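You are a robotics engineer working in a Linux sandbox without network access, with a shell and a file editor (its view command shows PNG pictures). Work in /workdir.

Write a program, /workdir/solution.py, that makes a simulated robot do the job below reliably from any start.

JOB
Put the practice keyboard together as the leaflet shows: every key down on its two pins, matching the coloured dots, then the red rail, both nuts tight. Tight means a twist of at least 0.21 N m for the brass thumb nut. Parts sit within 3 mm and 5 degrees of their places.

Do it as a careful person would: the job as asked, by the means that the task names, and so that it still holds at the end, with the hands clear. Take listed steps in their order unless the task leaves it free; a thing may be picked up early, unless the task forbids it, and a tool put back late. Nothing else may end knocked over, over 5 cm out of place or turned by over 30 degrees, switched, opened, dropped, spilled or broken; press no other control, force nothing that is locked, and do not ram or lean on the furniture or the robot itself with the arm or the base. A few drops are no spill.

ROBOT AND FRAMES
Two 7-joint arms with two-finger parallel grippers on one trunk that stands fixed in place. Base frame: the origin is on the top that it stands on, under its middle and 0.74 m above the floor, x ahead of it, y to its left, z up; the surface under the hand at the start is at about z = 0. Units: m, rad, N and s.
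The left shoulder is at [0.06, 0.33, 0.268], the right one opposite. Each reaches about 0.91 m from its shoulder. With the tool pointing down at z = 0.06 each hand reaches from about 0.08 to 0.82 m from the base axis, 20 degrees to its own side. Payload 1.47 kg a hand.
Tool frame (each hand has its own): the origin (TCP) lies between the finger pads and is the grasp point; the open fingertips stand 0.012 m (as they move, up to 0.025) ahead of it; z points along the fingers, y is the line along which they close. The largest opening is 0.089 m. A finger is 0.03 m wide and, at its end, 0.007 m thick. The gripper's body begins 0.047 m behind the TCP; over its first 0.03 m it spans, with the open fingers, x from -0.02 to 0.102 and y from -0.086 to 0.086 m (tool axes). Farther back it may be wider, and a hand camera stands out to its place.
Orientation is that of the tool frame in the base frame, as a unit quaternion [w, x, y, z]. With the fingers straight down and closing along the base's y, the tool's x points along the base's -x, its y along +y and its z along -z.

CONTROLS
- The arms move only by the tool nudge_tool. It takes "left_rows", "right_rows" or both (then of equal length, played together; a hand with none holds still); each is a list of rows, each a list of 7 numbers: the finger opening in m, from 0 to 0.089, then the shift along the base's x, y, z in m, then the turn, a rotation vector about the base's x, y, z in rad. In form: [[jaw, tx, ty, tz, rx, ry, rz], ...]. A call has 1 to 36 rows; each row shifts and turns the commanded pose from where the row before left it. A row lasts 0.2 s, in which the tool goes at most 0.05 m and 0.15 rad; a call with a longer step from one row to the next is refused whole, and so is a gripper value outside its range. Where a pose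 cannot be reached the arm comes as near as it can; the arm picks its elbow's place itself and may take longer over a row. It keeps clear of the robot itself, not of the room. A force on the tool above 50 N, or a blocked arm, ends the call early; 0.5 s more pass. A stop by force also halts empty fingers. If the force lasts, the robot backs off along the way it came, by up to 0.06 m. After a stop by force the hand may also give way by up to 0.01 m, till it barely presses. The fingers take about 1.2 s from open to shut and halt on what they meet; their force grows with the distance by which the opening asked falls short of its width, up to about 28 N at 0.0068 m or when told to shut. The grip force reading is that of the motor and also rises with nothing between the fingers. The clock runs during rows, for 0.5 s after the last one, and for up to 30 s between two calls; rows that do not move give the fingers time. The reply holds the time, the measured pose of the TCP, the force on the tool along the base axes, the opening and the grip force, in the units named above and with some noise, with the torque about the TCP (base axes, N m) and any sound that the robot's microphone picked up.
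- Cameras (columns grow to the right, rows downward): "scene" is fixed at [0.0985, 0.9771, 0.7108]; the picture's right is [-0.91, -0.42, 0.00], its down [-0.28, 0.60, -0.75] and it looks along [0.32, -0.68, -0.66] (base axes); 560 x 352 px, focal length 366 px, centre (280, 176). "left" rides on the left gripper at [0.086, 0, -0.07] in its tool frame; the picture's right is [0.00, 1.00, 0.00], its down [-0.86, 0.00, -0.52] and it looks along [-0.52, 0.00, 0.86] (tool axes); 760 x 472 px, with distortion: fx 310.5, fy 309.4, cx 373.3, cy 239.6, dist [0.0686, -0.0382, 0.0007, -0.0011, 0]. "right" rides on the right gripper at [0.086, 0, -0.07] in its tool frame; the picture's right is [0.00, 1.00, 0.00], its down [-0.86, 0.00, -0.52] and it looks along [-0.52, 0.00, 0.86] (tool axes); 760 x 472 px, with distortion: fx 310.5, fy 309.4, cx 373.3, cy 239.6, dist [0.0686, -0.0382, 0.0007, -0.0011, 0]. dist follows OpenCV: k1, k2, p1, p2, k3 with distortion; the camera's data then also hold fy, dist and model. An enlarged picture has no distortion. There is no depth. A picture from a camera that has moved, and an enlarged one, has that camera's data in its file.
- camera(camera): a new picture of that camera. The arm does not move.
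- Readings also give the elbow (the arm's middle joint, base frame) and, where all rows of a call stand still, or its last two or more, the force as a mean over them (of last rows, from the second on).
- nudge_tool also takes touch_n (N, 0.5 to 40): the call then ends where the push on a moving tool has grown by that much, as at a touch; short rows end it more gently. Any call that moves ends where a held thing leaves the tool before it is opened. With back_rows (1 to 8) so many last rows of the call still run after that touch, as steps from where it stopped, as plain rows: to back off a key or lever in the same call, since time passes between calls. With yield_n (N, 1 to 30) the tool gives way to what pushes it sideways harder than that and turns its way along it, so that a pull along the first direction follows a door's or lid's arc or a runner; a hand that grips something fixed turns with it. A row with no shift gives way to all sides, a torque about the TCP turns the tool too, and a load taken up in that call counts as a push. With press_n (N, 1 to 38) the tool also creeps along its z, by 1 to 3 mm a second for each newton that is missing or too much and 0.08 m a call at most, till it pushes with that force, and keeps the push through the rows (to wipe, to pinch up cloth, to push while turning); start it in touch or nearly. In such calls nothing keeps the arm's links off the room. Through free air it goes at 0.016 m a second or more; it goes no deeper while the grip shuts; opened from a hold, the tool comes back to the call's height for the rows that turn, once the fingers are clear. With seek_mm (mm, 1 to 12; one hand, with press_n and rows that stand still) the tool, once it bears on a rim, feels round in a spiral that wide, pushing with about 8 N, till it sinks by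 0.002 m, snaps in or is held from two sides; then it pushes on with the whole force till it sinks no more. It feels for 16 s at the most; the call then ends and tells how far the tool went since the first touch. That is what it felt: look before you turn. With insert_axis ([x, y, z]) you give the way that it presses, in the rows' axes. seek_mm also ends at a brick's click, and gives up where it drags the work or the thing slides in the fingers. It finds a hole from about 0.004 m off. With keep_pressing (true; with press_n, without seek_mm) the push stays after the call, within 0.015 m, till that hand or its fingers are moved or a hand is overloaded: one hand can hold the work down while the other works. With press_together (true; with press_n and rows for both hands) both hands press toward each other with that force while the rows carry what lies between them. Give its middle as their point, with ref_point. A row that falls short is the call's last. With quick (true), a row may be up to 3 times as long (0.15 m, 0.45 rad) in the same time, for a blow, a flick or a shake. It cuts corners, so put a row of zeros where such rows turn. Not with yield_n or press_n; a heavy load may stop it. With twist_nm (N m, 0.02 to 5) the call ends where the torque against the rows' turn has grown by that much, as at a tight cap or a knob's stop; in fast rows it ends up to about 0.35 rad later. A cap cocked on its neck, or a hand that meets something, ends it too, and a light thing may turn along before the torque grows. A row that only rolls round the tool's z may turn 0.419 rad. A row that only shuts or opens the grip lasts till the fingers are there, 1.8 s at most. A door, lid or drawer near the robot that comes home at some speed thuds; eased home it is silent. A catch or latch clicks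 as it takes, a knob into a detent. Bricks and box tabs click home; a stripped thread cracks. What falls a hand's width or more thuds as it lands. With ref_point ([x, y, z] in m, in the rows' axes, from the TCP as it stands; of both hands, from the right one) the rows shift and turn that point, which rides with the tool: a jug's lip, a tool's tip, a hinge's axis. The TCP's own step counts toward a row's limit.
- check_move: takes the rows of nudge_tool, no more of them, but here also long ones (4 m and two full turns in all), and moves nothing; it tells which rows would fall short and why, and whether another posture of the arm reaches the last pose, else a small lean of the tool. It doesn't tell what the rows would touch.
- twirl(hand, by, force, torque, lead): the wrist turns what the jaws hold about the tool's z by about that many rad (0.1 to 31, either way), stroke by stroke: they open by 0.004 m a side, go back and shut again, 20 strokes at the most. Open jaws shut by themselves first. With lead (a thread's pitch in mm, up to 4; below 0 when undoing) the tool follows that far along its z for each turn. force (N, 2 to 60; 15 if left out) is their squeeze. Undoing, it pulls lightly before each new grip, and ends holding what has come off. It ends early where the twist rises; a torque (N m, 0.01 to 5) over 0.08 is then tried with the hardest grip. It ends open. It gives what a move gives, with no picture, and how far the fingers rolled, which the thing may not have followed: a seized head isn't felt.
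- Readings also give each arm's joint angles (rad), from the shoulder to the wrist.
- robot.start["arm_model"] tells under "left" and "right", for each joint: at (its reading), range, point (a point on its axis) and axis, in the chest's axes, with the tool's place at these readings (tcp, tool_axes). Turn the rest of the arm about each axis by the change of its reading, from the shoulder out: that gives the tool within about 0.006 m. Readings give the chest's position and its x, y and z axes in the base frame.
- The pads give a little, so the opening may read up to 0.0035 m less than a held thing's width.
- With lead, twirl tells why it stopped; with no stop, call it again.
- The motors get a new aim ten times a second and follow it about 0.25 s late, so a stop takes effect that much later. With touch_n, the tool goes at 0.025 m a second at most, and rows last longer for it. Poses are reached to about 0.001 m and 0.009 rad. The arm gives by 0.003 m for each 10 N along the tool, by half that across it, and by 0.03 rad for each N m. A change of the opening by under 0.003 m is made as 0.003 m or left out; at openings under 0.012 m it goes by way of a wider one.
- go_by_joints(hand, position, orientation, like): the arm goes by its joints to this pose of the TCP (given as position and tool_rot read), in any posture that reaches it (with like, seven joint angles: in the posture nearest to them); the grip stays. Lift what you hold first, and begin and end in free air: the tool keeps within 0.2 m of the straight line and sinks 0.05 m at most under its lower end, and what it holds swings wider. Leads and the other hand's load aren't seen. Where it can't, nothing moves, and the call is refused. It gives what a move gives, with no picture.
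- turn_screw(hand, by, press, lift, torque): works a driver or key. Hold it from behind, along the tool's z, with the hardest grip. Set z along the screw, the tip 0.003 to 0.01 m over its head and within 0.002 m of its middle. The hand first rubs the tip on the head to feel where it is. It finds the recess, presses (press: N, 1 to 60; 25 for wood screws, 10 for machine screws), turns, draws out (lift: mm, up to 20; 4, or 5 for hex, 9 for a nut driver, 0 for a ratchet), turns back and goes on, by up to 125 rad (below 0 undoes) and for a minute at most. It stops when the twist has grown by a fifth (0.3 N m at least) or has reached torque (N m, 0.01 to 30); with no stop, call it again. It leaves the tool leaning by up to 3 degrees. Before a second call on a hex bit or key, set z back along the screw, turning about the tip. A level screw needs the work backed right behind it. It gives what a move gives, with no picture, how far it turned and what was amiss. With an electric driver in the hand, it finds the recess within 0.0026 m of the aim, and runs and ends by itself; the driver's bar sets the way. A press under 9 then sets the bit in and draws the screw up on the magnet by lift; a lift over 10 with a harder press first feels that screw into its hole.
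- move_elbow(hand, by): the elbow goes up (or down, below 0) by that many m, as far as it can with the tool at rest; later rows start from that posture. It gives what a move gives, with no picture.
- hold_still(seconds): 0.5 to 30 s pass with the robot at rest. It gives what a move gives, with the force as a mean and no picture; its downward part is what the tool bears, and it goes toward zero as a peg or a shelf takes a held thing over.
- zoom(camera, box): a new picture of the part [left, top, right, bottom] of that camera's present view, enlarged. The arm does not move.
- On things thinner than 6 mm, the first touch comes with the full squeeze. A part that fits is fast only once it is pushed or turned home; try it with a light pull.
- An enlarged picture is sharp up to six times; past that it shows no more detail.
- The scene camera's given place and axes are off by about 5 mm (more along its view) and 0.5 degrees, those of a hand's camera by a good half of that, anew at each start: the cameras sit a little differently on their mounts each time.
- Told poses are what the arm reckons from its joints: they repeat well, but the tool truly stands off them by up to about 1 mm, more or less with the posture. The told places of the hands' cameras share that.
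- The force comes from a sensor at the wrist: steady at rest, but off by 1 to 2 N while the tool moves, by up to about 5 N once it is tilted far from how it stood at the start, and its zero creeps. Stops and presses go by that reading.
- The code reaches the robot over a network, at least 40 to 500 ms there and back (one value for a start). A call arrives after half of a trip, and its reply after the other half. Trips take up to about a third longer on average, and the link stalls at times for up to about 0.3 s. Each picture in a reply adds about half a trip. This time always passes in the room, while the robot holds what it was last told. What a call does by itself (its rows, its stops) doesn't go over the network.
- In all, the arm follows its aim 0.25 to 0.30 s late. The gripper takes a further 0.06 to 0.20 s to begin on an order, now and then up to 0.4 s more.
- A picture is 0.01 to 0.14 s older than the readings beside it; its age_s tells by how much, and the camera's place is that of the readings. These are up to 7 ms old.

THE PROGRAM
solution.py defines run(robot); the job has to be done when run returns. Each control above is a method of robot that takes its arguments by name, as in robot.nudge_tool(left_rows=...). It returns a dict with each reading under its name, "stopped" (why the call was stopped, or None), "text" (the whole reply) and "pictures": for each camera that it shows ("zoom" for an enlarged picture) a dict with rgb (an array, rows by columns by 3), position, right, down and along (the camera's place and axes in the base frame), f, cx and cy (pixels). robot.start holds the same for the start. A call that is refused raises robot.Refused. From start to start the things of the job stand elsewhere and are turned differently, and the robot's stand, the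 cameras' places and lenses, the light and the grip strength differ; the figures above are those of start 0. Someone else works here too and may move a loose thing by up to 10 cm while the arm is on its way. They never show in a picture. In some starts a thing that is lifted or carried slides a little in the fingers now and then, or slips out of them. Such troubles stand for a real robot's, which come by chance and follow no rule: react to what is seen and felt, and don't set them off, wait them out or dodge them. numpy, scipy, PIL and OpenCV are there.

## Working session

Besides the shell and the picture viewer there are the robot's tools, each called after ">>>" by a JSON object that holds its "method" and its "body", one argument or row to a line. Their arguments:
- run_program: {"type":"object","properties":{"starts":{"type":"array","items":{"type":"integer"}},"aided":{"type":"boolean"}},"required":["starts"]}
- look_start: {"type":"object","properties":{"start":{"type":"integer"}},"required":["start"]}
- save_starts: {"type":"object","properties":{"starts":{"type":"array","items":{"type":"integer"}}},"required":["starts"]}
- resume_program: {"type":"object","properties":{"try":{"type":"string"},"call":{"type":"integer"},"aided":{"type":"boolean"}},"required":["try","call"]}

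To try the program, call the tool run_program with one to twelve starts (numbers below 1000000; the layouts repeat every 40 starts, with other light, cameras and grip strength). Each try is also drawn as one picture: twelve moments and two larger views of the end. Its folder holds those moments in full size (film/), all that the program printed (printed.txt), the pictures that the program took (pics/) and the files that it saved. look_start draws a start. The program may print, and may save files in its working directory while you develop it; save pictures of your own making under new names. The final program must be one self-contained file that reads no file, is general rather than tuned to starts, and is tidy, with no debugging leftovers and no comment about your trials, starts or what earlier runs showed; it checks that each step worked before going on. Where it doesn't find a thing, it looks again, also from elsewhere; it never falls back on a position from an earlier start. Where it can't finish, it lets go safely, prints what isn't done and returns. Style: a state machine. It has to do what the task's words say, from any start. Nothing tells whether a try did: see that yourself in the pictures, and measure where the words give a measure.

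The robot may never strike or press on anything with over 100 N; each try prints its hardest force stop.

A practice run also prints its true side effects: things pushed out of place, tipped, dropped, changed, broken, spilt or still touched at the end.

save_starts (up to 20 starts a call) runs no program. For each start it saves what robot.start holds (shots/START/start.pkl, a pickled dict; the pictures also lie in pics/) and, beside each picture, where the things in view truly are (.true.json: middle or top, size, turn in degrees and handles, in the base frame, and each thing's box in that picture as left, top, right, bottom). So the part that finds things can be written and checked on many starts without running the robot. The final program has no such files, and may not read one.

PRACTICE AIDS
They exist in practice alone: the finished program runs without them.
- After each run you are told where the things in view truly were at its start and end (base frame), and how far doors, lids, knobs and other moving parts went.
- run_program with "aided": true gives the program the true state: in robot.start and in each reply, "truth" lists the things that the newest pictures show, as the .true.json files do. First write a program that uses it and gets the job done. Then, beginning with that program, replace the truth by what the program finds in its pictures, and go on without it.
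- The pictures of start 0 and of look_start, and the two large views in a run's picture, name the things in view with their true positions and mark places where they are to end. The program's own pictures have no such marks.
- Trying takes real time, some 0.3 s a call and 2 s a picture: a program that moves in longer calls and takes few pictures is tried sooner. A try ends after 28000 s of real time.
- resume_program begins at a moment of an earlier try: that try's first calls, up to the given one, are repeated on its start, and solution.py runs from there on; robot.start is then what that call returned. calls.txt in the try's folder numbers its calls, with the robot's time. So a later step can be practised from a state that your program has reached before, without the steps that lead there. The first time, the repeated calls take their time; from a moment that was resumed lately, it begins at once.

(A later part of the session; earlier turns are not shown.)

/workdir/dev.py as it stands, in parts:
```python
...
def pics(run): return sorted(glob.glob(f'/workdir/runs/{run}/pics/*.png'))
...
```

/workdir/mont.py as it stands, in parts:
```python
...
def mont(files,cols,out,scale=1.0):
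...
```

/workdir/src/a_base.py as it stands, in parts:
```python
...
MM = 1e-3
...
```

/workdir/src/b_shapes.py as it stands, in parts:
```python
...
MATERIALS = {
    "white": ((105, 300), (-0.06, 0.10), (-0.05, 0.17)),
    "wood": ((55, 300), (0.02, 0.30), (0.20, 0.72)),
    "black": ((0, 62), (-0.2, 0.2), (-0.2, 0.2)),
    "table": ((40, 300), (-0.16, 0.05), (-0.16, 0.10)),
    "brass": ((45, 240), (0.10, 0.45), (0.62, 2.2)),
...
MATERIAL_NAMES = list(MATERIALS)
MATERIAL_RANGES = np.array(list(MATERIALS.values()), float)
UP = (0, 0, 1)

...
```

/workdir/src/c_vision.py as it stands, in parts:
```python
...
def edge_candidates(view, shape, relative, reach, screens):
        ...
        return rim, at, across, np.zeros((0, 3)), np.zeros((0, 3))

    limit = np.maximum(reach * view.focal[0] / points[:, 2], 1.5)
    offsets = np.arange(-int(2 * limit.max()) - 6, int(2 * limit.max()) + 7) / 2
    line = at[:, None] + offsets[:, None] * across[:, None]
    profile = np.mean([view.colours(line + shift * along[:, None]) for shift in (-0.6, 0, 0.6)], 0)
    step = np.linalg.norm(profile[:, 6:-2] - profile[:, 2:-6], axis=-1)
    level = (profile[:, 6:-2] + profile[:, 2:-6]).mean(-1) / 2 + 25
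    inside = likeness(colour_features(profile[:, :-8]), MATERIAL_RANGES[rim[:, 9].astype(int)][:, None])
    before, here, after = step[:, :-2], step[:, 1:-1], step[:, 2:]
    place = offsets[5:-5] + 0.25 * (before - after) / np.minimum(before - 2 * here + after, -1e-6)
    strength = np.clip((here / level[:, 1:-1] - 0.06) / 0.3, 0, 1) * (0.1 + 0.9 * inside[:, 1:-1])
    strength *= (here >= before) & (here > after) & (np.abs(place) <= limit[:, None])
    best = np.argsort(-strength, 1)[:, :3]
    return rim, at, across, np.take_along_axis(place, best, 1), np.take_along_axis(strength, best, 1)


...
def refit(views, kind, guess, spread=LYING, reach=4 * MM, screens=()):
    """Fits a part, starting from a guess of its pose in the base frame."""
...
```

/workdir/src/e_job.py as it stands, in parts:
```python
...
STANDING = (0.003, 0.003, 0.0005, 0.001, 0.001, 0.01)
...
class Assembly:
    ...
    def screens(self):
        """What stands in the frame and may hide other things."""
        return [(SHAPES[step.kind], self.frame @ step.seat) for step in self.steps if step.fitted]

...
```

```bash
cd /workdir && cat src/e_job.py
```

```text
# ---------------------------------------------------------------- the job

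@dataclass
class Step:
    """One line of the leaflet: a kind of part and its pose in the frame when it is in place."""
    name: str
    kind: str
    seat: np.ndarray
    fitted: bool = False


def leaflet():
    def at(x, y, z, yaw=0.0):
        return pose(np.array([x, y, z]) * MM, yaw)

    steps = [Step(f"white key {note}", note, at(WHITE_PIN_X, y, FELT_Z)) for note, y in zip(NOTES, WHITE_Y)]
    steps += [Step(f"black key {k + 1}", "black", at(BLACK_PIN_X, y, FELT_Z)) for k, y in enumerate(BLACK_Y)]
    steps.append(Step("red rail", "rail", at(STUD_X, 0, CHEEK_Z, np.pi / 2)))
    steps += [Step(f"thumb nut {k + 1}", "nut", at(STUD_X, y, CHEEK_Z + 14)) for k, y in enumerate((STUD_Y, -STUD_Y))]
    return steps


@dataclass
class Hold:
    """How a kind of part is gripped, in m."""
    height: float
    width: float
    depth: float            # how far the fingertips reach down its sides
    fitting: np.ndarray     # places along it from which it can be put in its seat
    shifting: np.ndarray    # places along it from which it can be moved about

    def grasp(self, along, yaw=0.0, pitch=0.0):
        """The hand's pose in the part's own frame."""
        tips = pose((along, 0, max(self.height - self.depth, 0.003 + 0.015 * abs(np.sin(pitch)))), yaw, pitch)
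        return tips @ pose((0, 0, fingertip(self.width)))


def key_hold(width, pin_x, by_stud=False):
    """Keys are fitted with the fingers behind the balance pins and clear of the studs."""
    fitting = np.array([55, 60] if by_stud else [55, 65, 75, 85]) - pin_x
    return Hold(0.020, width * MM, 0.008, fitting * MM, np.arange(-70, 100, 15) * MM)


HOLDS = {note: key_hold(width, WHITE_PIN_X, note in (NOTES[0], NOTES[-1])) for note, width in zip(NOTES, WHITE_WIDTH)}
HOLDS.update(black=key_hold(BLACK_WIDTH, BLACK_PIN_X),
             rail=Hold(0.014, 0.022, 0.009, np.arange(-15, -80, -15) * MM, np.arange(-100, 101, 20) * MM),
             nut=Hold(0.016, 0.0275, 0.012, np.zeros(1), np.zeros(1)))


def gripper_clearance(hand, opening, points):
    """How far the gripper stays from the nearest of some points on other things."""
    inner = opening / 2 / MM
    solids = np.array([     # x from, x to, |y| from, |y| to, lowest z: pads, their backs, links, body, camera
        (-15.5, 15.5, inner, inner + 7.3, -25), (-9, 9, inner, inner + 14, -16.5), (-14, 14, inner, inner + 18, 13),
        (-9, 9, inner, inner + 26, 18), (-9, 9, inner, inner + 38, 26), (-9, 9, inner, inner + 60, 32),
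        (-31, 26, 0, 52, 46), (-112, -70, 0, 25, 63)]) * MM
    x, y, z = apply(inverse(hand), points).T[:, :, None]
    outside = np.maximum.reduce([solids[:, 0] - x, x - solids[:, 1], solids[:, 2] - abs(y), abs(y) - solids[:, 3],
                                 solids[:, 4] - z])
    return float(outside.min(initial=0.05))


@dataclass
class Plan:
    """One way to take a part, to its seat or else to a free spot on the table."""
    cost: float
    part: Sighting
    arm: Arm
    grasp: np.ndarray       # the hand's pose in the part's frame
    opening: float
    seat: np.ndarray = None     # in the frame

    @property
    def hand(self):
        return self.part.pose @ self.grasp


LOOKOUTS = [(0.17, 0.08, -0.3), (0.42, 0.13, 0.0), (0.40, 0.53, 0.3), (0.14, 0.66, 1.3)]    # left arm: x, y, yaw
HIGH, CARRY_HEIGHT, HOVER_HEIGHT = 0.37, 0.17, 0.085
NEAREST, FARTHEST = 0.19, 0.69      # the wrist's reach from the shoulder
WRIST = (0, 0, 0.15)
IN_HAND = (0.002, 0.001, 0.001, 0.004, 0.03, 0.008)    # spreads for the fits
STANDING = (0.003, 0.003, 0.0005, 0.001, 0.001, 0.01)
SEATED = (0.001, 0.0003, 0.003, 0.003, 0.03, 0.003)
TOUCH = 4.0
TIGHT = 0.3
CELL = 0.005
TABLE_CELLS = np.stack(np.meshgrid(np.arange(0, 0.53, CELL), np.arange(-0.8, 0.9, CELL), 0, indexing="ij"), -1)[:, :, 0]


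def flat(where):
    return pose((*where[:2, 3], 0), heading(where))


def apart(a, b):
    return np.linalg.norm(a[:2, 3] - b[:2, 3])


def believable(seen):
    return seen.share > 0.7 and seen.colour > (0.45 if seen.kind == "nut" else 0.6) and seen.count >= 25


def key_release(step, held):
    """A key's pose in the frame as it is let go.

    The fingers have to stay above the neighbours, so the key is tilted nose down
    till its front pin has entered as well; it slides the rest down its pins.
    """
    black = step.kind == "black"
    beside = CHEEK_Z if step.kind in (NOTES[0], NOTES[-1]) else FELT_Z + 20
    front = ((BLACK_FRONT_X - BLACK_PIN_X) if black else (WHITE_FRONT_X - WHITE_PIN_X)) * MM
    tip = apply(inverse(held), [-0.015, 0, -fingertip(0)])
    nose = (FELT_Z + 3.5) * MM
    tilt = np.clip(((beside + 1) * MM - tip[2] - nose) / (tip[0] - front), 0, 0.1)
    return pose(step.seat[:3, 3] + (0.01 * tilt, 0, nose - FELT_Z * MM - front * tilt), 0, -tilt)


class State(Enum):
    SURVEY = auto()
    CHOOSE = auto()
    LOCATE = auto()
    GRASP = auto()
    SHIFT = auto()
    CARRY = auto()
    LOWER = auto()
    TIGHTEN = auto()
    RELEASE = auto()
    INSPECT = auto()
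    FINISH = auto()


class Assembly:
    """The state machine. Each state is the method of its name and returns the next state."""

    def __init__(self, robot):
        self.robot = robot
        self.arms = [Arm(robot, "left"), Arm(robot, "right")]
        self.steps = leaflet()
        self.frame = None       # the frame's pose
        self.loose = []         # sightings of the parts on the table
        self.bare = np.zeros(TABLE_CELLS.shape[:2], bool)   # where the table's top has been seen
        self.arm = self.step = self.plan = None
        self.held = None        # the part's pose in the hand
        self.blocked = []       # hand poses at which a grasp failed
        self.visits = Counter()

    def run(self):
        state = State.SURVEY
        while state is not State.FINISH:
            self.visits[state] += 1
            state = getattr(self, state.name.lower())() if self.visits[state] <= 6 else State.FINISH
        self.finish()

    # ------------------------------------------------------------ helpers

    def use(self, arm):
        """Makes room for one arm by parking the other at its own side."""
        self.arm = arm
        for other in self.arms:
            parked = pose((0.25, 0.62 * other.side, HIGH), other.side)
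            if other is not arm and np.linalg.norm(other.aim[:3, 3] - parked[:3, 3]) > 0.02:
                other.rise_to(HIGH)
                other.travel(parked)

    def screens(self):
        """What stands in the frame and may hide other things."""
        return [(SHAPES[step.kind], self.frame @ step.seat) for step in self.steps if step.fitted]

    def take_stock(self, view, kinds, centre=None, radius=0.5):
        """Notes the parts of these kinds that a picture shows on the table, and returns them."""
        like, shown = view.material("table", TABLE_CELLS)
        self.bare |= shown & (like > 0.5)
        found = [seen for kind in kinds for seen in detect(view, kind, centre, radius) if believable(seen)]
        for seen in found:
            def same(other):
                near = apart(other.pose, seen.pose) < 0.018
                return other.kind == seen.kind and (near or seen.kind not in ("black", "nut"))
            if all(other.merit < seen.merit for other in self.loose if same(other)):
                self.loose = [other for other in self.loose if not same(other)] + [seen]
        return found

    def calibrate(self):
        """Finds how the camera sits on the hand, from the frame seen under several turns."""
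        views = []
        for place, yaw, tilt in (((-0.13, 0.09, 0.27), -0.6, 0.3), ((-0.13, -0.09, 0.27), 0.6, 0.3),
                                 ((-0.02, 0, 0.27), 0, 0.5), ((-0.14, 0, 0.23), 0, 0.05)):
            self.arm.travel(self.frame @ camera_over(place, yaw, tilt))
            views.append(self.arm.look())
            seen = refit(views[-1:], "frame", self.frame, reach=8 * MM, screens=self.screens())
            self.frame = flat(refit(views[-1:], "frame", seen.pose, reach=3 * MM, screens=self.screens()).pose)

        def relatives(values):
            return [inverse(view.told @ twist(values[:6])) @ self.frame @ twist(values[6:]) for view in views]

        spread = [0.003] * 3 + [0.006] * 3 + [0.005, 0.005, 0.0005, 0.001, 0.001, 0.02]
        values, share, _ = align(views, SHAPES["frame"], relatives, spread, 6 * MM, self.screens())
        if share > 0.6:
            self.arm.mount_error, self.arm.calibrated = values[:6], True
            self.frame = self.frame @ twist(values[6:])
        return self.arm.calibrated

    def holds_part(self):
        return abs(self.arm.opening - HOLDS[self.step.kind].width) < 0.004

    def see_held(self, view):
        """Measures the part in the fingers; tells whether it was seen there."""
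        seen = refit([view], self.step.kind, view.hand @ self.held, IN_HAND)
        if seen.share > 0.6:
            self.held = inverse(view.hand) @ seen.pose
        return seen.share > 0.6

    def see_frame(self, view, screens=()):
        refit([view], "frame", self.frame, STANDING, 3 * MM, [*self.screens(), *screens])
        seen = refit([view], "dots", self.frame, STANDING, 3 * MM, [*self.screens(), *screens])
        if seen.share > 0.6:
            self.frame = seen.pose
        return seen.share > 0.6

    def obstacles(self, part):
        """Points on top of everything but the given part."""
        things = [(SHAPES[seen.kind], seen.pose) for seen in self.loose if seen is not part and seen.kind != "frame"]
        things += [(SHAPES["frame"], self.frame), *self.screens()]
        return np.vstack([apply(where, shape.roof) for shape, where in things])

    def ways(self, kind, arm):
        """Grasps of a part, each with the seat that it serves, if any, and what speaks against it."""
        hold, seat, half_turn = HOLDS[kind], self.step.seat, pose(yaw=np.pi)
        if kind == "nut":
            for yaw in np.arange(16) * np.pi / 8:
                yield hold.grasp(0, yaw), seat @ pose(yaw=(arm.side > 0) * np.pi / 2 - yaw), 0
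        for along in hold.fitting[:(kind != "nut") * len(hold.fitting)]:
            against = abs(along - hold.fitting[0])
            yield hold.grasp(along), seat, against
            if kind == "rail":
                yield hold.grasp(along), seat @ half_turn, against
                for rail_seat in (seat, seat @ half_turn):
                    yield half_turn @ hold.grasp(along), rail_seat, against
        yaws = np.arange(16) * np.pi / 8 if kind == "nut" else (0, np.pi)
        for along, yaw, pitch in itertools.product(hold.shifting, yaws, (0, 0.25, -0.25, 0.5)):
            yield hold.grasp(along, yaw, pitch), None, 1 + 3 * abs(along) + abs(pitch)

    def plans(self, part):
        """The ways to take a part that are in reach, with their costs."""
        points = self.obstacles(part)
        points = points[np.linalg.norm(points[:, :2] - part.pose[:2, 3], axis=1) < 0.22]
        width = HOLDS[part.kind].width
        for arm in self.arms:
            for grasp, seat, cost in self.ways(part.kind, arm):
                hand = part.pose @ grasp
                reach = np.linalg.norm(apply(hand, WRIST)[:2] - arm.shoulder)
                onward = reach
                if seat is not None:
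                    pick, place = arm.polar(hand), arm.polar(self.frame @ seat @ grasp)
                    onward = place[0]
                    cost += 0.02 * abs(pick[2] - place[2]) + 0.02 * abs(place[2] - np.pi)
                if not NEAREST < reach < FARTHEST or onward > FARTHEST:
                    continue
                cost += max(reach, onward) + 2 * max(0.26 - reach, 0)
                cost += sum(2.0 for other in self.blocked if np.linalg.norm(step_between(other, hand)) < 0.009)
                for margin in (0.006 if part.kind == "nut" else 0.0035, 0.002):
                    room = gripper_clearance(hand, width + 2 * margin, points)
                    if room > 0.002:
                        break
                cost += 20 * max(0.006 - room, 0) + 1500 * min(max(0.0005 - room, 0), 0.004)
                yield Plan(cost, part, arm, grasp, width + 2 * margin, seat)

    def best_plan(self, parts, arms):
        plans = [plan for part in parts for plan in self.plans(part) if plan.arm in arms]
        for plan in sorted(plans, key=lambda plan: plan.cost)[:40]:
            reach = plan.arm.polar(plan.hand)[0]
            if 0.27 < reach < 0.6 or plan.arm.can_reach(plan.hand):
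                return plan
        return None

    def free_spot(self):
        """A pose on the table for the held part, with room round it and in easy reach."""
        arm, kind = self.arm, self.step.kind
        free = self.bare.copy()
        cells = np.rint((self.obstacles(None) - TABLE_CELLS[0, 0])[:, :2] / CELL).astype(int)
        free[tuple(np.clip(cells, 0, np.array(free.shape) - 1).T)] = False
        free &= np.linalg.norm(TABLE_CELLS[..., None, :2] - arm.posts, axis=-1).min(-1) > POST_RADIUS
        free &= (np.abs(apply(inverse(self.frame), TABLE_CELLS)[..., :2]) > (0.15, 0.113)).any(-1)
        room = distance_transform_edt(np.pad(free, 1))[1:-1, 1:-1] * CELL
        fitter = min(self.arms, key=lambda other: other.polar(self.frame @ self.step.seat)[0])
        places, spots = TABLE_CELLS[::2, ::2].reshape(-1, 3), []
        for yaw in heading(self.frame) + np.arange(12) * np.pi / 6:
            turned = pose(yaw=yaw)
            under = (places[:, None] + apply(turned, SHAPES[kind].corners) - TABLE_CELLS[0, 0]) / CELL
            least = map_coordinates(room, [under[..., 0], under[..., 1]], order=0).min(1)
            cost = 30 * np.maximum(0.03 - least, 0) + 0.03 * abs(wrap(yaw - heading(self.frame)))
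            cost += 0.3 * np.linalg.norm(places[:, :2] - self.frame[:2, 3], axis=1)
            for user, wrist in ((arm, apply(turned @ self.plan.grasp, WRIST)), (fitter, np.zeros(3))):
                reach = np.linalg.norm((places + wrist)[:, :2] - user.shoulder, axis=1)
                cost += 20 * np.maximum(np.abs(reach - 0.455) - 0.2, 0)
            spots.append((cost.min(), pose(places[cost.argmin()], yaw)))
        return min(spots, key=lambda spot: spot[0])[1]

    # ------------------------------------------------------------ states

    def survey(self):
        """Looks over the whole table for the frame and the loose parts."""
        kinds = {"frame"} | {step.kind for step in self.steps if not step.fitted}
        self.loose = []
        for arm in self.arms:
            arm.jaw = OPEN
            arm.rise_to(HIGH)
        for arm in self.arms:
            self.use(arm)
            for x, y, yaw in LOOKOUTS:
                arm.travel(camera_over((x, y * arm.side, 0.46), yaw * arm.side, 0.3))
                self.take_stock(arm.look(), kinds)
        for seen in self.loose:
            if seen.kind == "frame":
                self.frame = flat(seen.pose)
        return State.SURVEY if self.frame is None else State.CHOOSE

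    def choose(self):
        """Takes the leaflet's next step, and settles the part and the arm for it."""
        step = next((step for step in self.steps if not step.fitted), None)
        if step is None:
            return State.FINISH
        if step is not self.step:
            self.step, self.visits = step, Counter()
        parts = [seen for seen in self.loose if seen.kind == step.kind]
        for arm in self.arms:
            arm.rise_to(CARRY_HEIGHT)
        self.plan = self.best_plan(parts, self.arms)
        if self.plan is None:
            return State.SURVEY
        self.use(self.plan.arm)
        self.arm.jaw = OPEN
        return State.LOCATE if self.arm.calibrated or self.calibrate() else State.SURVEY

    def locate(self):
        """Looks at the chosen part and its neighbours from close by, and from higher up if it is not there."""
        arm, expected = self.arm, self.plan.part
        self.loose.remove(expected)
        for height in (0.26, 0.45):
            middle = pose(expected.pose[:3, 3], heading(self.plan.hand))
            lookout = arm.polar(middle @ camera_over((-0.06, 0, height), 0, 0.3))
            lookout[0] = max(lookout[0], 0.25)
            arm.travel(arm.from_polar(lookout))
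            view = arm.look()
            found = self.take_stock(view, [expected.kind], expected.pose[:2, 3], 0.28)
            if found:
                break
        near = [seen for seen in found if apart(seen.pose, expected.pose) < 0.02]
        if not near or height > 0.3:
            return State.CHOOSE
        self.loose = [seen for seen in self.loose if seen.kind != expected.kind or apart(seen.pose, near[0].pose) > 0.018]
        for other in self.loose:
            if other.kind != "frame" and apart(other.pose, expected.pose) < 0.25:
                seen = refit([view], other.kind, flat(other.pose), reach=7 * MM)
                if seen.share > 0.6 and seen.count > 40:
                    other.pose = seen.pose
        self.loose.append(near[0])
        self.plan = self.best_plan(near[:1], [arm])
        return State.GRASP if self.plan else State.CHOOSE

    def grasp(self):
        """Checks the part's place once more from just above it, and grips it."""
        arm, plan = self.arm, self.plan
        arm.jaw = plan.opening
        arm.travel(raised(plan.hand, CARRY_HEIGHT - 0.02 - plan.hand[2, 3]))
        arm.move(raised(plan.hand, HOVER_HEIGHT - plan.hand[2, 3]), 0.025)
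        seen = refit([arm.look()], plan.part.kind, flat(plan.part.pose), reach=3 * MM)
        if seen.share < 0.6 or apart(seen.pose, plan.part.pose) > 0.004:
            return State.CHOOSE
        plan.part.pose = flat(seen.pose)
        if not arm.move(plan.hand, 0.005, touch_n=TOUCH) and arm.hand[2, 3] > plan.hand[2, 3] + 0.002:
            self.blocked.append(plan.hand)
            return State.CHOOSE
        arm.grip(0)
        if not self.holds_part():
            arm.grip(max(arm.opening + 0.004, plan.opening))
            return State.CHOOSE
        self.loose.remove(plan.part)
        self.held = inverse(plan.grasp)
        return State.SHIFT if plan.seat is None else State.CARRY

    def shift(self):
        """Sets the part down at a free spot, where it can be gripped for fitting."""
        arm, kind, spot = self.arm, self.step.kind, self.free_spot()
        target = spot @ self.plan.grasp
        if arm.rise_to(CARRY_HEIGHT):
            arm.travel(raised(target, CARRY_HEIGHT - target[2, 3]), apply(self.held, SHAPES[kind].corners))
        if not self.holds_part():
            return State.SURVEY
        arm.move(raised(target, 0.045), 0.025)
        arm.move(target, 0.005, touch_n=TOUCH)
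        arm.grip(HOLDS[kind].width + 0.01)
        self.loose.append(Sighting(kind, spot))
        return State.CHOOSE

    def carry(self):
        """Brings the part over the frame and measures both in one picture."""
        arm, kind = self.arm, self.step.kind
        hand = self.plan.seat @ self.plan.grasp
        lookout = self.frame @ pose((0.015, hand[1, 3], CARRY_HEIGHT), heading(hand), 0.4)
        if arm.rise_to(CARRY_HEIGHT):
            arm.travel(lookout, apply(self.held, SHAPES[kind].corners))
        if not self.holds_part():
            return State.SURVEY
        view = arm.look()
        if not (self.see_held(view) and self.see_frame(view, [(SHAPES[kind], view.hand @ self.held)])):
            return State.CARRY
        return State.LOWER

    def lower(self):
        """Lowers the part on its pins or studs."""
        arm, kind = self.arm, self.step.kind
        if kind == "nut":
            release = raised(self.plan.seat, (STUD_TIP_Z - CHEEK_Z - 14 - 6) * MM)
            hover = 0.012
        else:
            release = self.plan.seat if kind == "rail" else key_release(self.step, self.held)
            hover = ((STUD_TIP_Z if kind == "rail" else PIN_TIP_Z) + 5) * MM - release[2, 3]
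        target = self.frame @ release @ inverse(self.held)
        arm.move(raised(target, hover))
        before = self.held
        if not self.see_held(arm.look()):
            return State.CARRY
        arm.move(target, 0.004, touch_n=TOUCH)
        self.see_held(arm.look())
        short = arm.hand[2, 3] - target[2, 3]
        if kind == "nut":
            return State.TIGHTEN
        if short > 0.002 or np.linalg.norm(untwist(inverse(before) @ self.held)[3:]) > 0.025:
            arm.move(raised(arm.aim, hover), 0.01)
            return State.CARRY
        return State.RELEASE

    def tighten(self):
        return State.FINISH

    def release(self):
        self.arm.grip(HOLDS[self.step.kind].width + 0.006)
        self.arm.move(raised(self.arm.aim, 0.04), 0.015)
        return State.INSPECT

    def inspect(self):
        """Looks whether the part lies in its seat."""
        arm, step = self.arm, self.step
        arm.jaw = OPEN
        arm.rise_to(0.14)
        aside = step.seat[1, 3] - np.copysign(0.11, step.seat[1, 3])
        arm.travel(self.frame @ camera_over((-0.06, aside, 0.25), 0, 0.3))
        view = arm.look()
        if not self.see_frame(view, [(SHAPES[step.kind], self.frame @ step.seat)]):
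            return State.INSPECT
        seen = refit([view], step.kind, self.frame @ step.seat, SEATED, screens=self.screens())
        points = SHAPES[step.kind].corners
        off = np.abs(apply(inverse(self.frame @ step.seat) @ seen.pose, points) - points).max(0)
        step.fitted = seen.share > 0.6 and off.max() < 0.003
        return State.CHOOSE if step.fitted else State.FINISH

    def finish(self):
        for step in self.steps:
            if not step.fitted:
                print(f"Not done: {step.name}")


def run(robot):
    Assembly(robot).run()
```

```bash
cd /workdir && cat dev.py x_log.py x_nut.py xdbg.py lay.py mont.py; ls runs/017_start0 runs/017_start0/pics | head -80; cat runs/017_start0/log.txt | tail -40
```

```text
import glob,sys,json,pickle,types,numpy as np,cv2
def build(extra=''):
    return ''.join(open(f).read() for f in sorted(glob.glob('/workdir/src/[a-y]_*.py')))+extra
S=types.ModuleType('S'); sys.modules['S']=S; exec(compile(build(),'sol','exec'),S.__dict__)
def loadpic(f):
    if f.endswith('.pkl'): return pickle.load(open(f,'rb'))
    p=json.load(open(f[:-4]+'.json')); p['rgb']=cv2.imread(f)[...,::-1].copy(); return p
def view(f,opening=.0888,mount=np.zeros(6)):
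    p=loadpic(f); T=np.eye(4); T[:3,:3]=S.Rotation.from_matrix(np.array([p['right'],p['down'],p['along']]).T).as_matrix(); T[:3,3]=p['position']
    COH=S.pose((-0.086,0,0.07),pitch=-0.545)@np.array([[0,1,0,0],[1,0,0,0],[0,0,-1,0],[0,0,0,1]],float)
    return S.View(p,T@S.inverse(COH),opening,np.array(mount,float))
def f6(T): v=S.untwist(T); return "["+" ".join(f"{x*1e3:.2f}" for x in v[:3])+" | "+" ".join(f"{x*1e3:.1f}" for x in v[3:])+"]"
def pics(run): return sorted(glob.glob(f'/workdir/runs/{run}/pics/*.png'))
def draw(view,items,scale=2,mask=False):
    im=cv2.resize(np.clip(view.rgb,0,255).astype(np.uint8)[...,::-1],None,fx=scale,fy=scale,interpolation=cv2.INTER_CUBIC)
    if mask:
        m=cv2.resize(view.clear.astype(np.uint8),None,fx=scale,fy=scale,interpolation=cv2.INTER_NEAREST)==0; im[m]=im[m]//2+np.array([0,0,90],np.uint8)
    for kind,P in items:
        rim,at,*_=S.edge_candidates(view,S.SHAPES[kind],S.inverse(view.camera)@P,.001,[])
        for u,v in at: cv2.circle(im,(int(((u+.5)*scale-.5)*16),int(((v+.5)*scale-.5)*16)),16,(255,0,255),-1,cv2.LINE_AA,4)
    return im
if __name__=='__main__':
    open('/workdir/solution.py','w').write(build(open(sys.argv[1]).read() if len(sys.argv)>1 else ''))

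import pickle
np.set_printoptions(suppress=True,linewidth=200)
def f6(T): v=untwist(T); return "["+" ".join(f"{x*1e3:.2f}" for x in v[:3])+" | "+" ".join(f"{x*1e3:.1f}" for x in v[3:])+"]"
def extra(r): return [l for l in r['text'].split('\n') if not l.startswith(('left_','right_','chest','t:','truth','stops so far','stopped in','left joints','right joints'))]
LOG=open('log.txt','w')
def log(*a): print(*a,file=LOG,flush=True)
class Counting:
    def __init__(s,r): s.r=r; s.n=0; s.start=r.start; s.Refused=r.Refused; s.t=0
    def __getattr__(s,name):
        f=getattr(s.r,name)
        def g(**k):
            s.n+=1; out=f(**k); s.t=out.get('t',s.t)
            if name not in('camera','zoom','check_move') and (extra(out) or out['stopped']): log('      !',s.n,name,out['stopped'],extra(out))
            return out
        return g
def _wrap():
    global refit,detect
    r0,d0=refit,detect; quiet=[0]
    def refit(views,kind,guess,*a,**k):
        s=r0(views,kind,guess,*a,**k)
        if not quiet[0]: log(f'    #{CUR[0].n} fit {kind} {f6(inverse(guess)@s.pose)} sh {s.share:.2f} n {s.count} col {s.colour:.2f}')
        return s
    def detect(view,kind,centre=None,radius=.5,*a,**k):
        quiet[0]=1; out=d0(view,kind,centre,radius,*a,**k); quiet[0]=0
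        if centre is not None: log(f'    #{CUR[0].n} detect {kind}',' ; '.join(f'{f6(s.pose)} {s.share:.2f} {s.count} {s.colour:.2f}' for s in out[:6] if s.share>.4))
        return out
    for st in State:
        def mk(f,name):
            def g(self):
                log(f'{name} call {self.robot.n} t {self.robot.t}',self.step.name if self.step else '',self.arm.name if self.arm else '')
                out=f(self)
                if name=='survey': log('    '+' ; '.join(f'{s.kind} {s.pose[0,3]:.3f} {s.pose[1,3]:.3f} {np.degrees(heading(s.pose)):.0f} {s.share:.2f} {s.colour:.2f}' for s in self.loose))
                if name in('choose','locate') and self.plan: log(f'    plan {self.plan.arm.name} cost {self.plan.cost:.2f} open {self.plan.opening:.4f} grasp',f6(self.plan.grasp),'SHIFT' if self.plan.seat is None else '',np.round(self.arm.mount_error*1e3,1) if name=='choose' else '')
                if name in('lower','grasp'): log('    F',self.arm.reading('force'),self.arm.reading('ft_torque'),'w',self.arm.opening,'held',f6(self.plan.grasp@self.held) if self.held is not None else '')
                SEQ.append(name[:2].upper())
                return out
            return g
        setattr(Assembly,st.name.lower(),mk(getattr(Assembly,st.name.lower()),st.name.lower()))
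CUR=[];SEQ=[]
_wrap()
def run(robot):
    r=Counting(robot); CUR.append(r); A=Assembly(r); A.run(); print('fitted',sum(s.fitted for s in A.steps),dict(Counter(SEQ)))

import pickle
np.set_printoptions(suppress=True,linewidth=200)
def f6(T): v=untwist(T); return "["+" ".join(f"{x*1e3:.2f}" for x in v[:3])+" | "+" ".join(f"{x*1e3:.1f}" for x in v[3:])+"]"
def extra(r): return [l for l in r['text'].split('\n') if not l.startswith(('left_','right_','chest','t:','truth','stops so far','stopped in','left joints','right joints'))]
LOG=open('log.txt','w')
def log(*a): print(*a,file=LOG,flush=True)
class Counting:
    def __init__(s,r): s.r=r; s.n=0; s.start=r.start; s.Refused=r.Refused; s.t=0
    def __getattr__(s,name):
        f=getattr(s.r,name)
        def g(**k):
            s.n+=1; out=f(**k); s.t=out.get('t',s.t)
            if name not in('camera','zoom','check_move') and (extra(out) or out['stopped']): log('      !',s.n,name,out['stopped'],extra(out))
            return out
        return g
def _wrap():
    global refit,detect
    r0,d0=refit,detect; quiet=[0]
    def refit(views,kind,guess,*a,**k):
        s=r0(views,kind,guess,*a,**k)
        if not quiet[0]: log(f'    #{CUR[0].n} fit {kind} {f6(inverse(guess)@s.pose)} sh {s.share:.2f} n {s.count} col {s.colour:.2f}')
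        return s
    def detect(view,kind,centre=None,radius=.5,*a,**k):
        quiet[0]=1; out=d0(view,kind,centre,radius,*a,**k); quiet[0]=0
        if centre is not None: log(f'    #{CUR[0].n} detect {kind}',' ; '.join(f'{f6(s.pose)} {s.share:.2f} {s.count} {s.colour:.2f}' for s in out[:6] if s.share>.4))
        return out
    for st in State:
        def mk(f,name):
            def g(self):
                log(f'{name} call {self.robot.n} t {self.robot.t}',self.step.name if self.step else '',self.arm.name if self.arm else '')
                out=f(self)
                if name=='survey': log('    '+' ; '.join(f'{s.kind} {s.pose[0,3]:.3f} {s.pose[1,3]:.3f} {np.degrees(heading(s.pose)):.0f} {s.share:.2f} {s.colour:.2f}' for s in self.loose))
                if name in('choose','locate') and self.plan: log(f'    plan {self.plan.arm.name} cost {self.plan.cost:.2f} open {self.plan.opening:.4f} grasp',f6(self.plan.grasp),'SHIFT' if self.plan.seat is None else '',np.round(self.arm.mount_error*1e3,1) if name=='choose' else '')
                if name in('lower','grasp'): log('    F',self.arm.reading('force'),self.arm.reading('ft_torque'),'w',self.arm.opening,'held',f6(self.plan.grasp@self.held) if self.held is not None else '')
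                SEQ.append(name[:2].upper())
                return out
            return g
        setattr(Assembly,st.name.lower(),mk(getattr(Assembly,st.name.lower()),st.name.lower()))
CUR=[];SEQ=[]
_wrap()
def run(robot):
    r=Counting(robot); CUR.append(r); A=Assembly(r); A.run(); print('fitted',sum(s.fitted for s in A.steps),dict(Counter(SEQ)))
def tighten(self):
    a=self.arm
    log('at',f6(inverse(self.frame@self.plan.seat)@a.hand@self.held),a.reading('force'),a.reply['text'])
    for by in (3.0,6.3,12,31,31,31):
        a.reply=self.robot.twirl(hand=a.name,by=by,lead=1.0,torque=0.25)
        log('twirl',by,'t',a.reply['t'],f6(inverse(self.frame@self.plan.seat)@a.hand@self.held),a.reading('force'),a.reading('ft_torque'),a.opening,a.reading('joint angles'),[k for k in a.reply if not k.startswith(('left_','right_'))])
        a.look()
        if a.reply['stopped']: break
    a.aim=a.hand
    return State.RELEASE
Assembly.tighten=tighten
def run(robot):
    r=Counting(robot); CUR.append(r); A=Assembly(r); A.steps=A.steps[13:]; A.run()

import pickle
np.set_printoptions(suppress=True,linewidth=200)
def f6(T): v=untwist(T); return "["+" ".join(f"{x*1e3:.2f}" for x in v[:3])+" | "+" ".join(f"{x*1e3:.1f}" for x in v[3:])+"]"
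def extra(r): return [l for l in r['text'].split('\n') if not l.startswith(('left_','right_','chest','t:','truth','left joints','right joints'))]
import json,pickle,numpy as np,cv2
from mont import mont
def things(s):
    out=[]
    for c in ['scene','left','right']:
        for t in json.load(open(f'shots/{s}/pics/000_{c}.true.json'))['things']:
            if not any(o['name']==t['name'] and o['centre']==t['centre'] for o in out): out.append(t)
    return out
if __name__=='__main__':
  ims=[]
  keys=set()
  for s in range(40):
    T=things(s)
    st=pickle.load(open(f'shots/{s}/start.pkl','rb'))
    im=np.full((330,560,3),255,np.uint8)
    P=lambda x,y:(int(280-y*400),int(300-x*400))
    for t in T:
        keys|=set(t.keys())
        a=np.radians(t['yaw']);R=np.array([[np.cos(a),-np.sin(a)],[np.sin(a),np.cos(a)]])
        sx,sy=t['size'][:2]
        pts=np.array([P(*(np.array(t['centre'][:2])+R@np.array([i*sx/2,j*sy/2]))) for i,j in [(-1,-1),(1,-1),(1,1),(-1,1)]])
        col=(0,0,0) if 'black' in t['name'] else (0,0,255) if 'rail' in t['name'] else (0,160,200) if 'nut' in t['name'] else (200,100,0)
        cv2.polylines(im,[pts],True,col,1)
        if 'key' in t['name'] and 'rail' not in t['name']:
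            p=P(*(np.array(t['centre'][:2])+R@np.array([0,-sy/2])))
            cv2.circle(im,p,3,col,-1)
            if 'white' in t['name']: cv2.putText(im,t['name'][6:-4].replace('top c','C2'),(p[0]-4,p[1]+12),0,0.4,(0,0,0))
    for y in(.33,-.33): cv2.circle(im,P(.06,y),25,(128,128,128),1)
    cv2.putText(im,f'{s} n={len(T)}',(5,20),0,0.7,(0,0,0))
    ims.append(im)
    fr=[t for t in T if t['name']=='key frame']
    print(s,len(T),fr[0]['centre'],fr[0]['yaw'],fr[0]['size'],st['pictures']['scene']['position'],st['left_position'],st['right_position'],[t['name'] for t in T if not any(w in t['name'] for w in['key','nut'])], set(t['tilt'] for t in T), st['chest position'])
  print(keys)
  mont(ims[:12],3,'v/a.png');mont(ims[12:24],3,'v/b.png');mont(ims[24:],4,'v/c.png')
import sys,cv2,numpy as np
def mont(files,cols,out,scale=1.0):
    ims=[cv2.imread(f) if isinstance(f,str) else f for f in files]
    h=max(i.shape[0] for i in ims); w=max(i.shape[1] for i in ims)
    rows=(len(ims)+cols-1)//cols
    M=np.zeros((rows*h,cols*w,3),np.uint8)
    for k,i in enumerate(ims):
        M[k//cols*h:k//cols*h+i.shape[0],k%cols*w:k%cols*w+i.shape[1]]=i
    if scale!=1: M=cv2.resize(M,None,fx=scale,fy=scale,interpolation=cv2.INTER_CUBIC if scale>1 else cv2.INTER_AREA)
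    cv2.imwrite(out,M)
if __name__=='__main__':
    mont(sys.argv[4:],int(sys.argv[2]),sys.argv[1],float(sys.argv[3]))
runs/017_start0:
calls.txt
film
film.png
log.txt
pics
printed.txt
solution.py

runs/017_start0/pics:
000_left.json
000_left.png
000_right.json
000_right.png
000_scene.json
000_scene.png
006_left.json
006_left.png
009_left.json
009_left.png
011_left.json
011_left.png
014_left.json
014_left.png
018_right.json
018_right.png
020_right.json
020_right.png
023_right.json
023_right.png
025_right.json
025_right.png
029_left.json
029_left.png
032_left.json
032_left.png
034_left.json
034_left.png
036_left.json
036_left.png
039_left.json
039_left.png
042_left.json
042_left.png
049_left.json
049_left.png
051_left.json
051_left.png
053_left.json
053_left.png
055_left.json
055_left.png
058_left.json
058_left.png
060_left.json
060_left.png
    #25 fit frame [0.47 -2.41 -0.41 | -1.1 -1.2 -1.6] sh 0.85 n 374 col 0.94
    #25 fit frame [0.02 0.02 -0.17 | -0.7 -0.2 -0.2] sh 0.86 n 374 col 0.94
    #27 fit frame [-0.33 0.91 0.01 | -0.4 -0.1 1.6] sh 0.80 n 388 col 0.94
    #27 fit frame [0.02 -0.01 0.02 | -0.3 -0.1 0.0] sh 0.80 n 388 col 0.94
    #29 fit frame [0.28 0.38 -0.59 | -0.7 -0.0 -1.8] sh 0.87 n 388 col 0.24
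    #29 fit frame [-0.01 -0.01 -0.21 | -0.7 0.9 -0.0] sh 0.87 n 388 col 0.23
    plan left cost 0.53 open 0.0290 grasp [15.00 -0.00 29.94 | 0.0 0.0 3141.6]  [-1.   1.3 -0.4 -2.3  6.1  3.3]
locate call 29 t 47.7 red rail left
    #31 detect rail [178.68 99.72 -0.21 | -0.4 -0.4 -1606.0] 0.87 130 0.96 ; [178.68 99.72 -0.21 | -0.4 0.4 1535.6] 0.87 130 0.96
    #31 fit nut [2.99 1.02 -0.00 | -0.0 -0.0 0.0] sh 0.93 n 44 col 0.95
    #31 fit nut [0.00 0.00 0.00 | 0.0 0.0 0.0] sh 0.00 n 0 col 0.00
    plan left cost 0.54 open 0.0290 grasp [15.00 -0.00 29.94 | 0.0 0.0 3141.6]  
grasp call 31 t 51.5 red rail left
    #34 fit rail [-1.35 -0.09 -0.44 | 0.0 -1.8 0.8] sh 0.85 n 130 col 0.95
    F [-0.5  0.5  1.5] [ 0.15 -0.03  0.03] w 0.0221 held [0.00 0.00 0.00 | 0.0 0.0 0.0]
carry call 36 t 59.8 red rail left
    #39 fit rail [-0.48 1.08 -1.86 | -0.2 8.9 2.8] sh 0.92 n 91 col 0.53
    #39 fit frame [0.44 -0.61 0.49 | -0.0 0.4 -2.1] sh 0.73 n 235 col 0.07
    #39 fit dots [-0.05 -0.37 0.28 | 0.0 0.2 -1.3] sh 0.49 n 119 col 0.03
carry call 39 t 63.5 red rail left
    #41 fit rail [0.06 0.12 -0.55 | -0.0 3.5 -1.9] sh 0.91 n 92 col 0.53
    #41 fit frame [0.39 -0.49 0.46 | 0.0 0.4 -1.3] sh 0.72 n 234 col 0.13
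    #41 fit dots [-0.06 -0.21 0.25 | 0.0 0.1 -0.2] sh 0.49 n 118 col 0.10
carry call 41 t 65.0 red rail left
    #43 fit rail [-0.18 0.06 -0.18 | -0.0 1.7 1.5] sh 0.90 n 92 col 0.53
    #43 fit frame [0.36 -0.44 0.43 | 0.0 0.4 -0.9] sh 0.74 n 234 col 0.27
    #43 fit dots [-0.02 -0.20 0.25 | 0.1 0.2 -0.1] sh 0.54 n 118 col 0.24
carry call 43 t 66.5 red rail left
    #45 fit rail [0.09 0.01 -0.12 | -0.0 1.0 -0.0] sh 0.90 n 91 col 0.53
    #45 fit frame [0.37 -0.57 0.40 | 0.0 0.3 -1.1] sh 0.72 n 234 col 0.10
    #45 fit dots [-0.04 -0.33 0.21 | 0.0 0.1 -0.4] sh 0.53 n 118 col 0.08
carry call 45 t 68.1 red rail left
    #47 fit rail [-0.09 0.16 -0.06 | -0.1 1.0 0.4] sh 0.90 n 92 col 0.53
    #47 fit frame [0.59 -0.39 0.39 | 0.0 0.4 -1.1] sh 0.70 n 236 col 0.07
    #47 fit dots [0.15 -0.30 0.26 | 0.0 0.2 -1.3] sh 0.47 n 118 col 0.05
carry call 47 t 69.6 red rail left
    #49 fit rail [0.01 -0.00 -0.01 | 0.0 0.0 -0.1] sh 0.89 n 92 col 0.54
    #49 fit frame [0.56 -0.38 0.35 | -0.0 0.3 -1.5] sh 0.70 n 236 col 0.04
    #49 fit dots [0.12 -0.24 0.21 | 0.0 0.1 -1.2] sh 0.47 n 118 col 0.02
finish call 49 t 71.3 red rail left
```

View /workdir/start0/pics/000_scene.png

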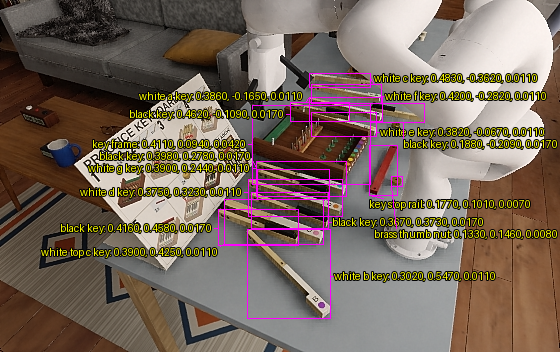

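```bash
cd /workdir && cat > t8.py <<'E'
from dev import *
from mont import mont
P=pics('017_start0')
print([p.split('/')[-1] for p in P])
mont([p for p in P if any(k in p for k in ('029_','034_','036_','049_'))],2,'v/a.png')
E
python3 t8.py
```

```text
['000_left.png', '000_right.png', '000_scene.png', '006_left.png', '009_left.png', '011_left.png', '014_left.png', '018_right.png', '020_right.png', '023_right.png', '025_right.png', '029_left.png', '032_left.png', '034_left.png', '036_left.png', '039_left.png', '042_left.png', '049_left.png', '051_left.png', '053_left.png', '055_left.png', '058_left.png', '060_left.png']
```

View /workdir/v/a.png

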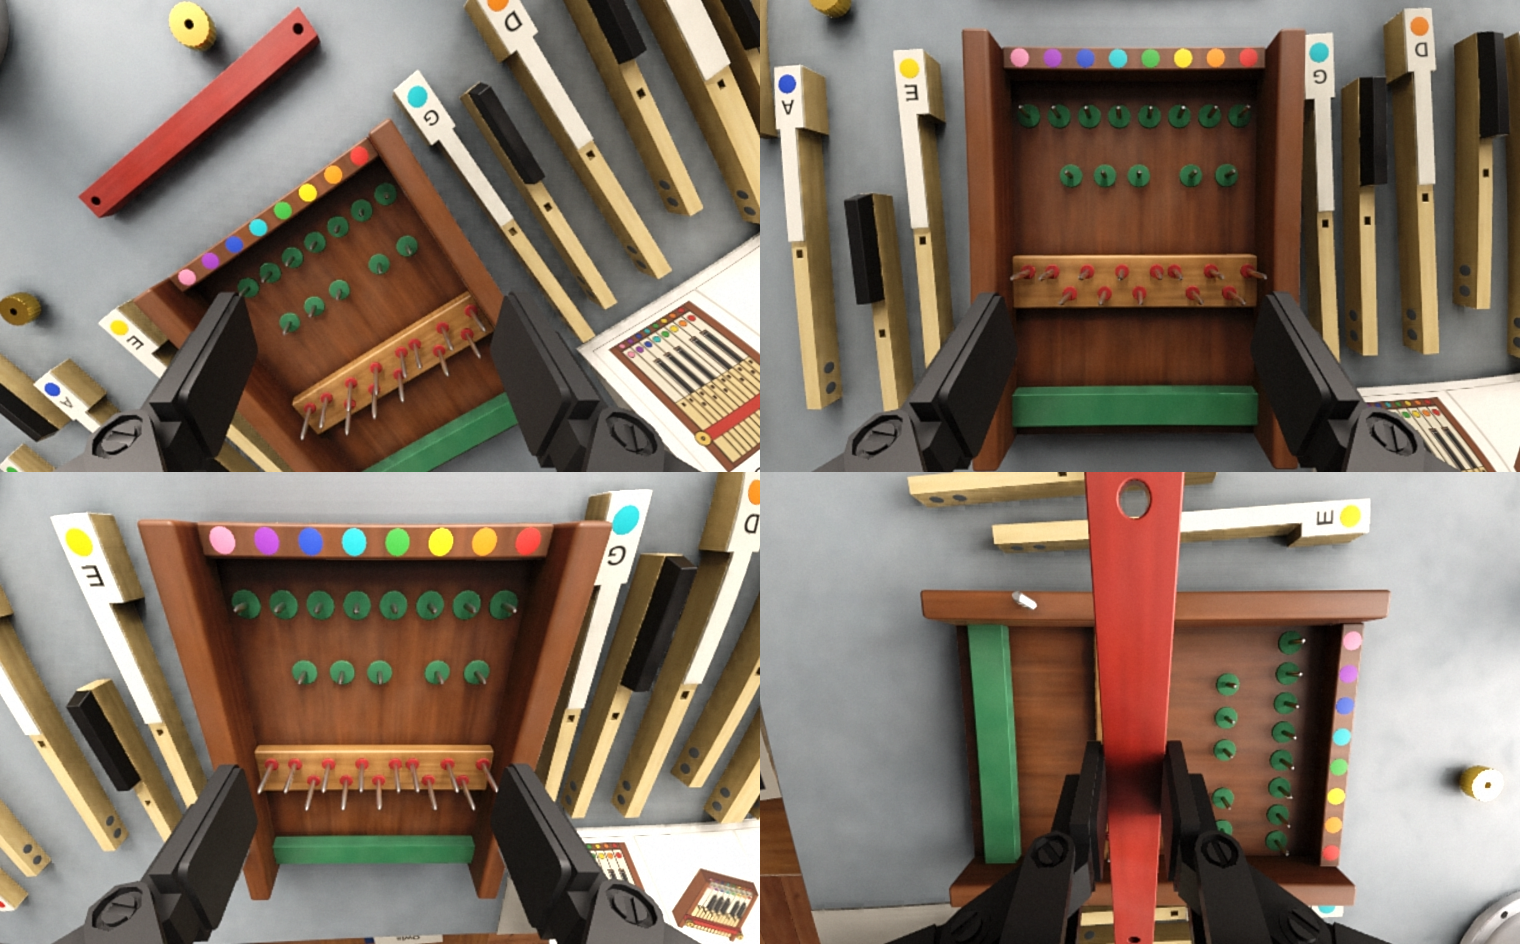

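```bash
cd /workdir && python3 - <<'E'
import re
p='src/b_shapes.py'; s=open(p).read()
s=s.replace('''MATERIAL_RANGES = np.array(list(MATERIALS.values()), float)
UP''','''

def with_glare(ranges):
    """A material's ranges, widened for the paler and brighter look that glare gives it."""
    (dark, bright), *tints = ranges
    return [(dark, 1.5 * bright)] + [(min(low, 0.45 * low), max(high, 0.45 * high)) for low, high in tints]


RIM_RANGES = np.array([with_glare(ranges) for ranges in MATERIALS.values()], float)
UP''')
open(p,'w').write(s)
p='src/c_vision.py'; s=open(p).read()
s=s.replace('MATERIAL_RANGES[','RIM_RANGES[')
open(p,'w').write(s)
p='src/e_job.py'; s=open(p).read()
s=s.replace('''        refit([view], "frame", self.frame, STANDING, 3 * MM, [*self.screens(), *screens])
''','')
open(p,'w').write(s)
E
python3 dev.py x_nut.py
```

```text
(no output)
```

>>> {"method": "run_program", "body": {
  "starts": [0],
  "aided": true
}}

```text
start 0: the program ran to its end; ended at 333 s after 117 calls; force stops 0; side effects: none; picture: runs/018_start0/film.png
truly, at the start (base frame, m): key frame middle [0.411, 0.094, 0.042], turned -94.0 degrees; white c key middle [0.483, -0.362, 0.011], turned 99.0 degrees; white d key middle [0.375, 0.323, 0.011], turned -89.0 degrees; white e key middle [0.382, -0.067, 0.011], turned -90.0 degrees; white f key middle [0.42, -0.282, 0.011], turned -88.0 degrees; white g key middle [0.39, 0.244, 0.011], turned -90.0 degrees; white a key middle [0.386, -0.165, 0.011], turned -91.0 degrees; white b key middle [0.302, 0.547, 0.011], turned -115.0 degrees; white top c key middle [0.39, 0.425, 0.011], turned -90.0 degrees; black key middle [0.398, 0.278, 0.017], turned -91.0 degrees; black key middle [0.367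, 0.373, 0.017], turned -92.0 degrees; black key middle [0.416, 0.458, 0.017], turned -90.0 degrees; black key middle [0.462, -0.109, 0.017], turned -89.0 degrees; black key middle [0.188, -0.209, 0.017], turned 94.0 degrees; key stop rail middle [0.177, 0.101, 0.007], turned 88.0 degrees; brass thumb nut middle [0.133, 0.146, 0.008], turned -93.0 degrees
truly, at the end (base frame, m): key frame middle [0.41, 0.096, 0.042], turned -93.0 degrees; white c key middle [0.483, -0.362, 0.011], turned 99.0 degrees; white d key middle [0.375, 0.323, 0.011], turned -89.0 degrees; white e key middle [0.382, -0.067, 0.011], turned -90.0 degrees; white f key middle [0.42, -0.282, 0.011], turned -88.0 degrees; white g key middle [0.39, 0.244, 0.011], turned -90.0 degrees; white a key middle [0.386, -0.165, 0.011], turned -91.0 degrees; white b key middle [0.302, 0.547, 0.011], turned -115.0 degrees; white top c key middle [0.39, 0.425, 0.011], turned -90.0 degrees; black key middle [0.398, 0.278, 0.017], turned -91.0 degrees; black key middle [0.367, 0.373, 0.017], turned -92.0 degrees; black key middle [0.416, 0.458, 0.017], turned -90.0 degrees; black key middle [0.462, -0.109, 0.017], turned -89.0 degrees; black key middle [0.188, -0.209, 0.017], turned 94.0 degrees; key stop rail middle [0.49, 0.092, 0.064], turned 88.0 degrees; brass thumb nut middle [0.133, 0.146, 0.008], turned -93.0 degrees
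Not done: thumb nut 1
Not done: thumb nut 2
```

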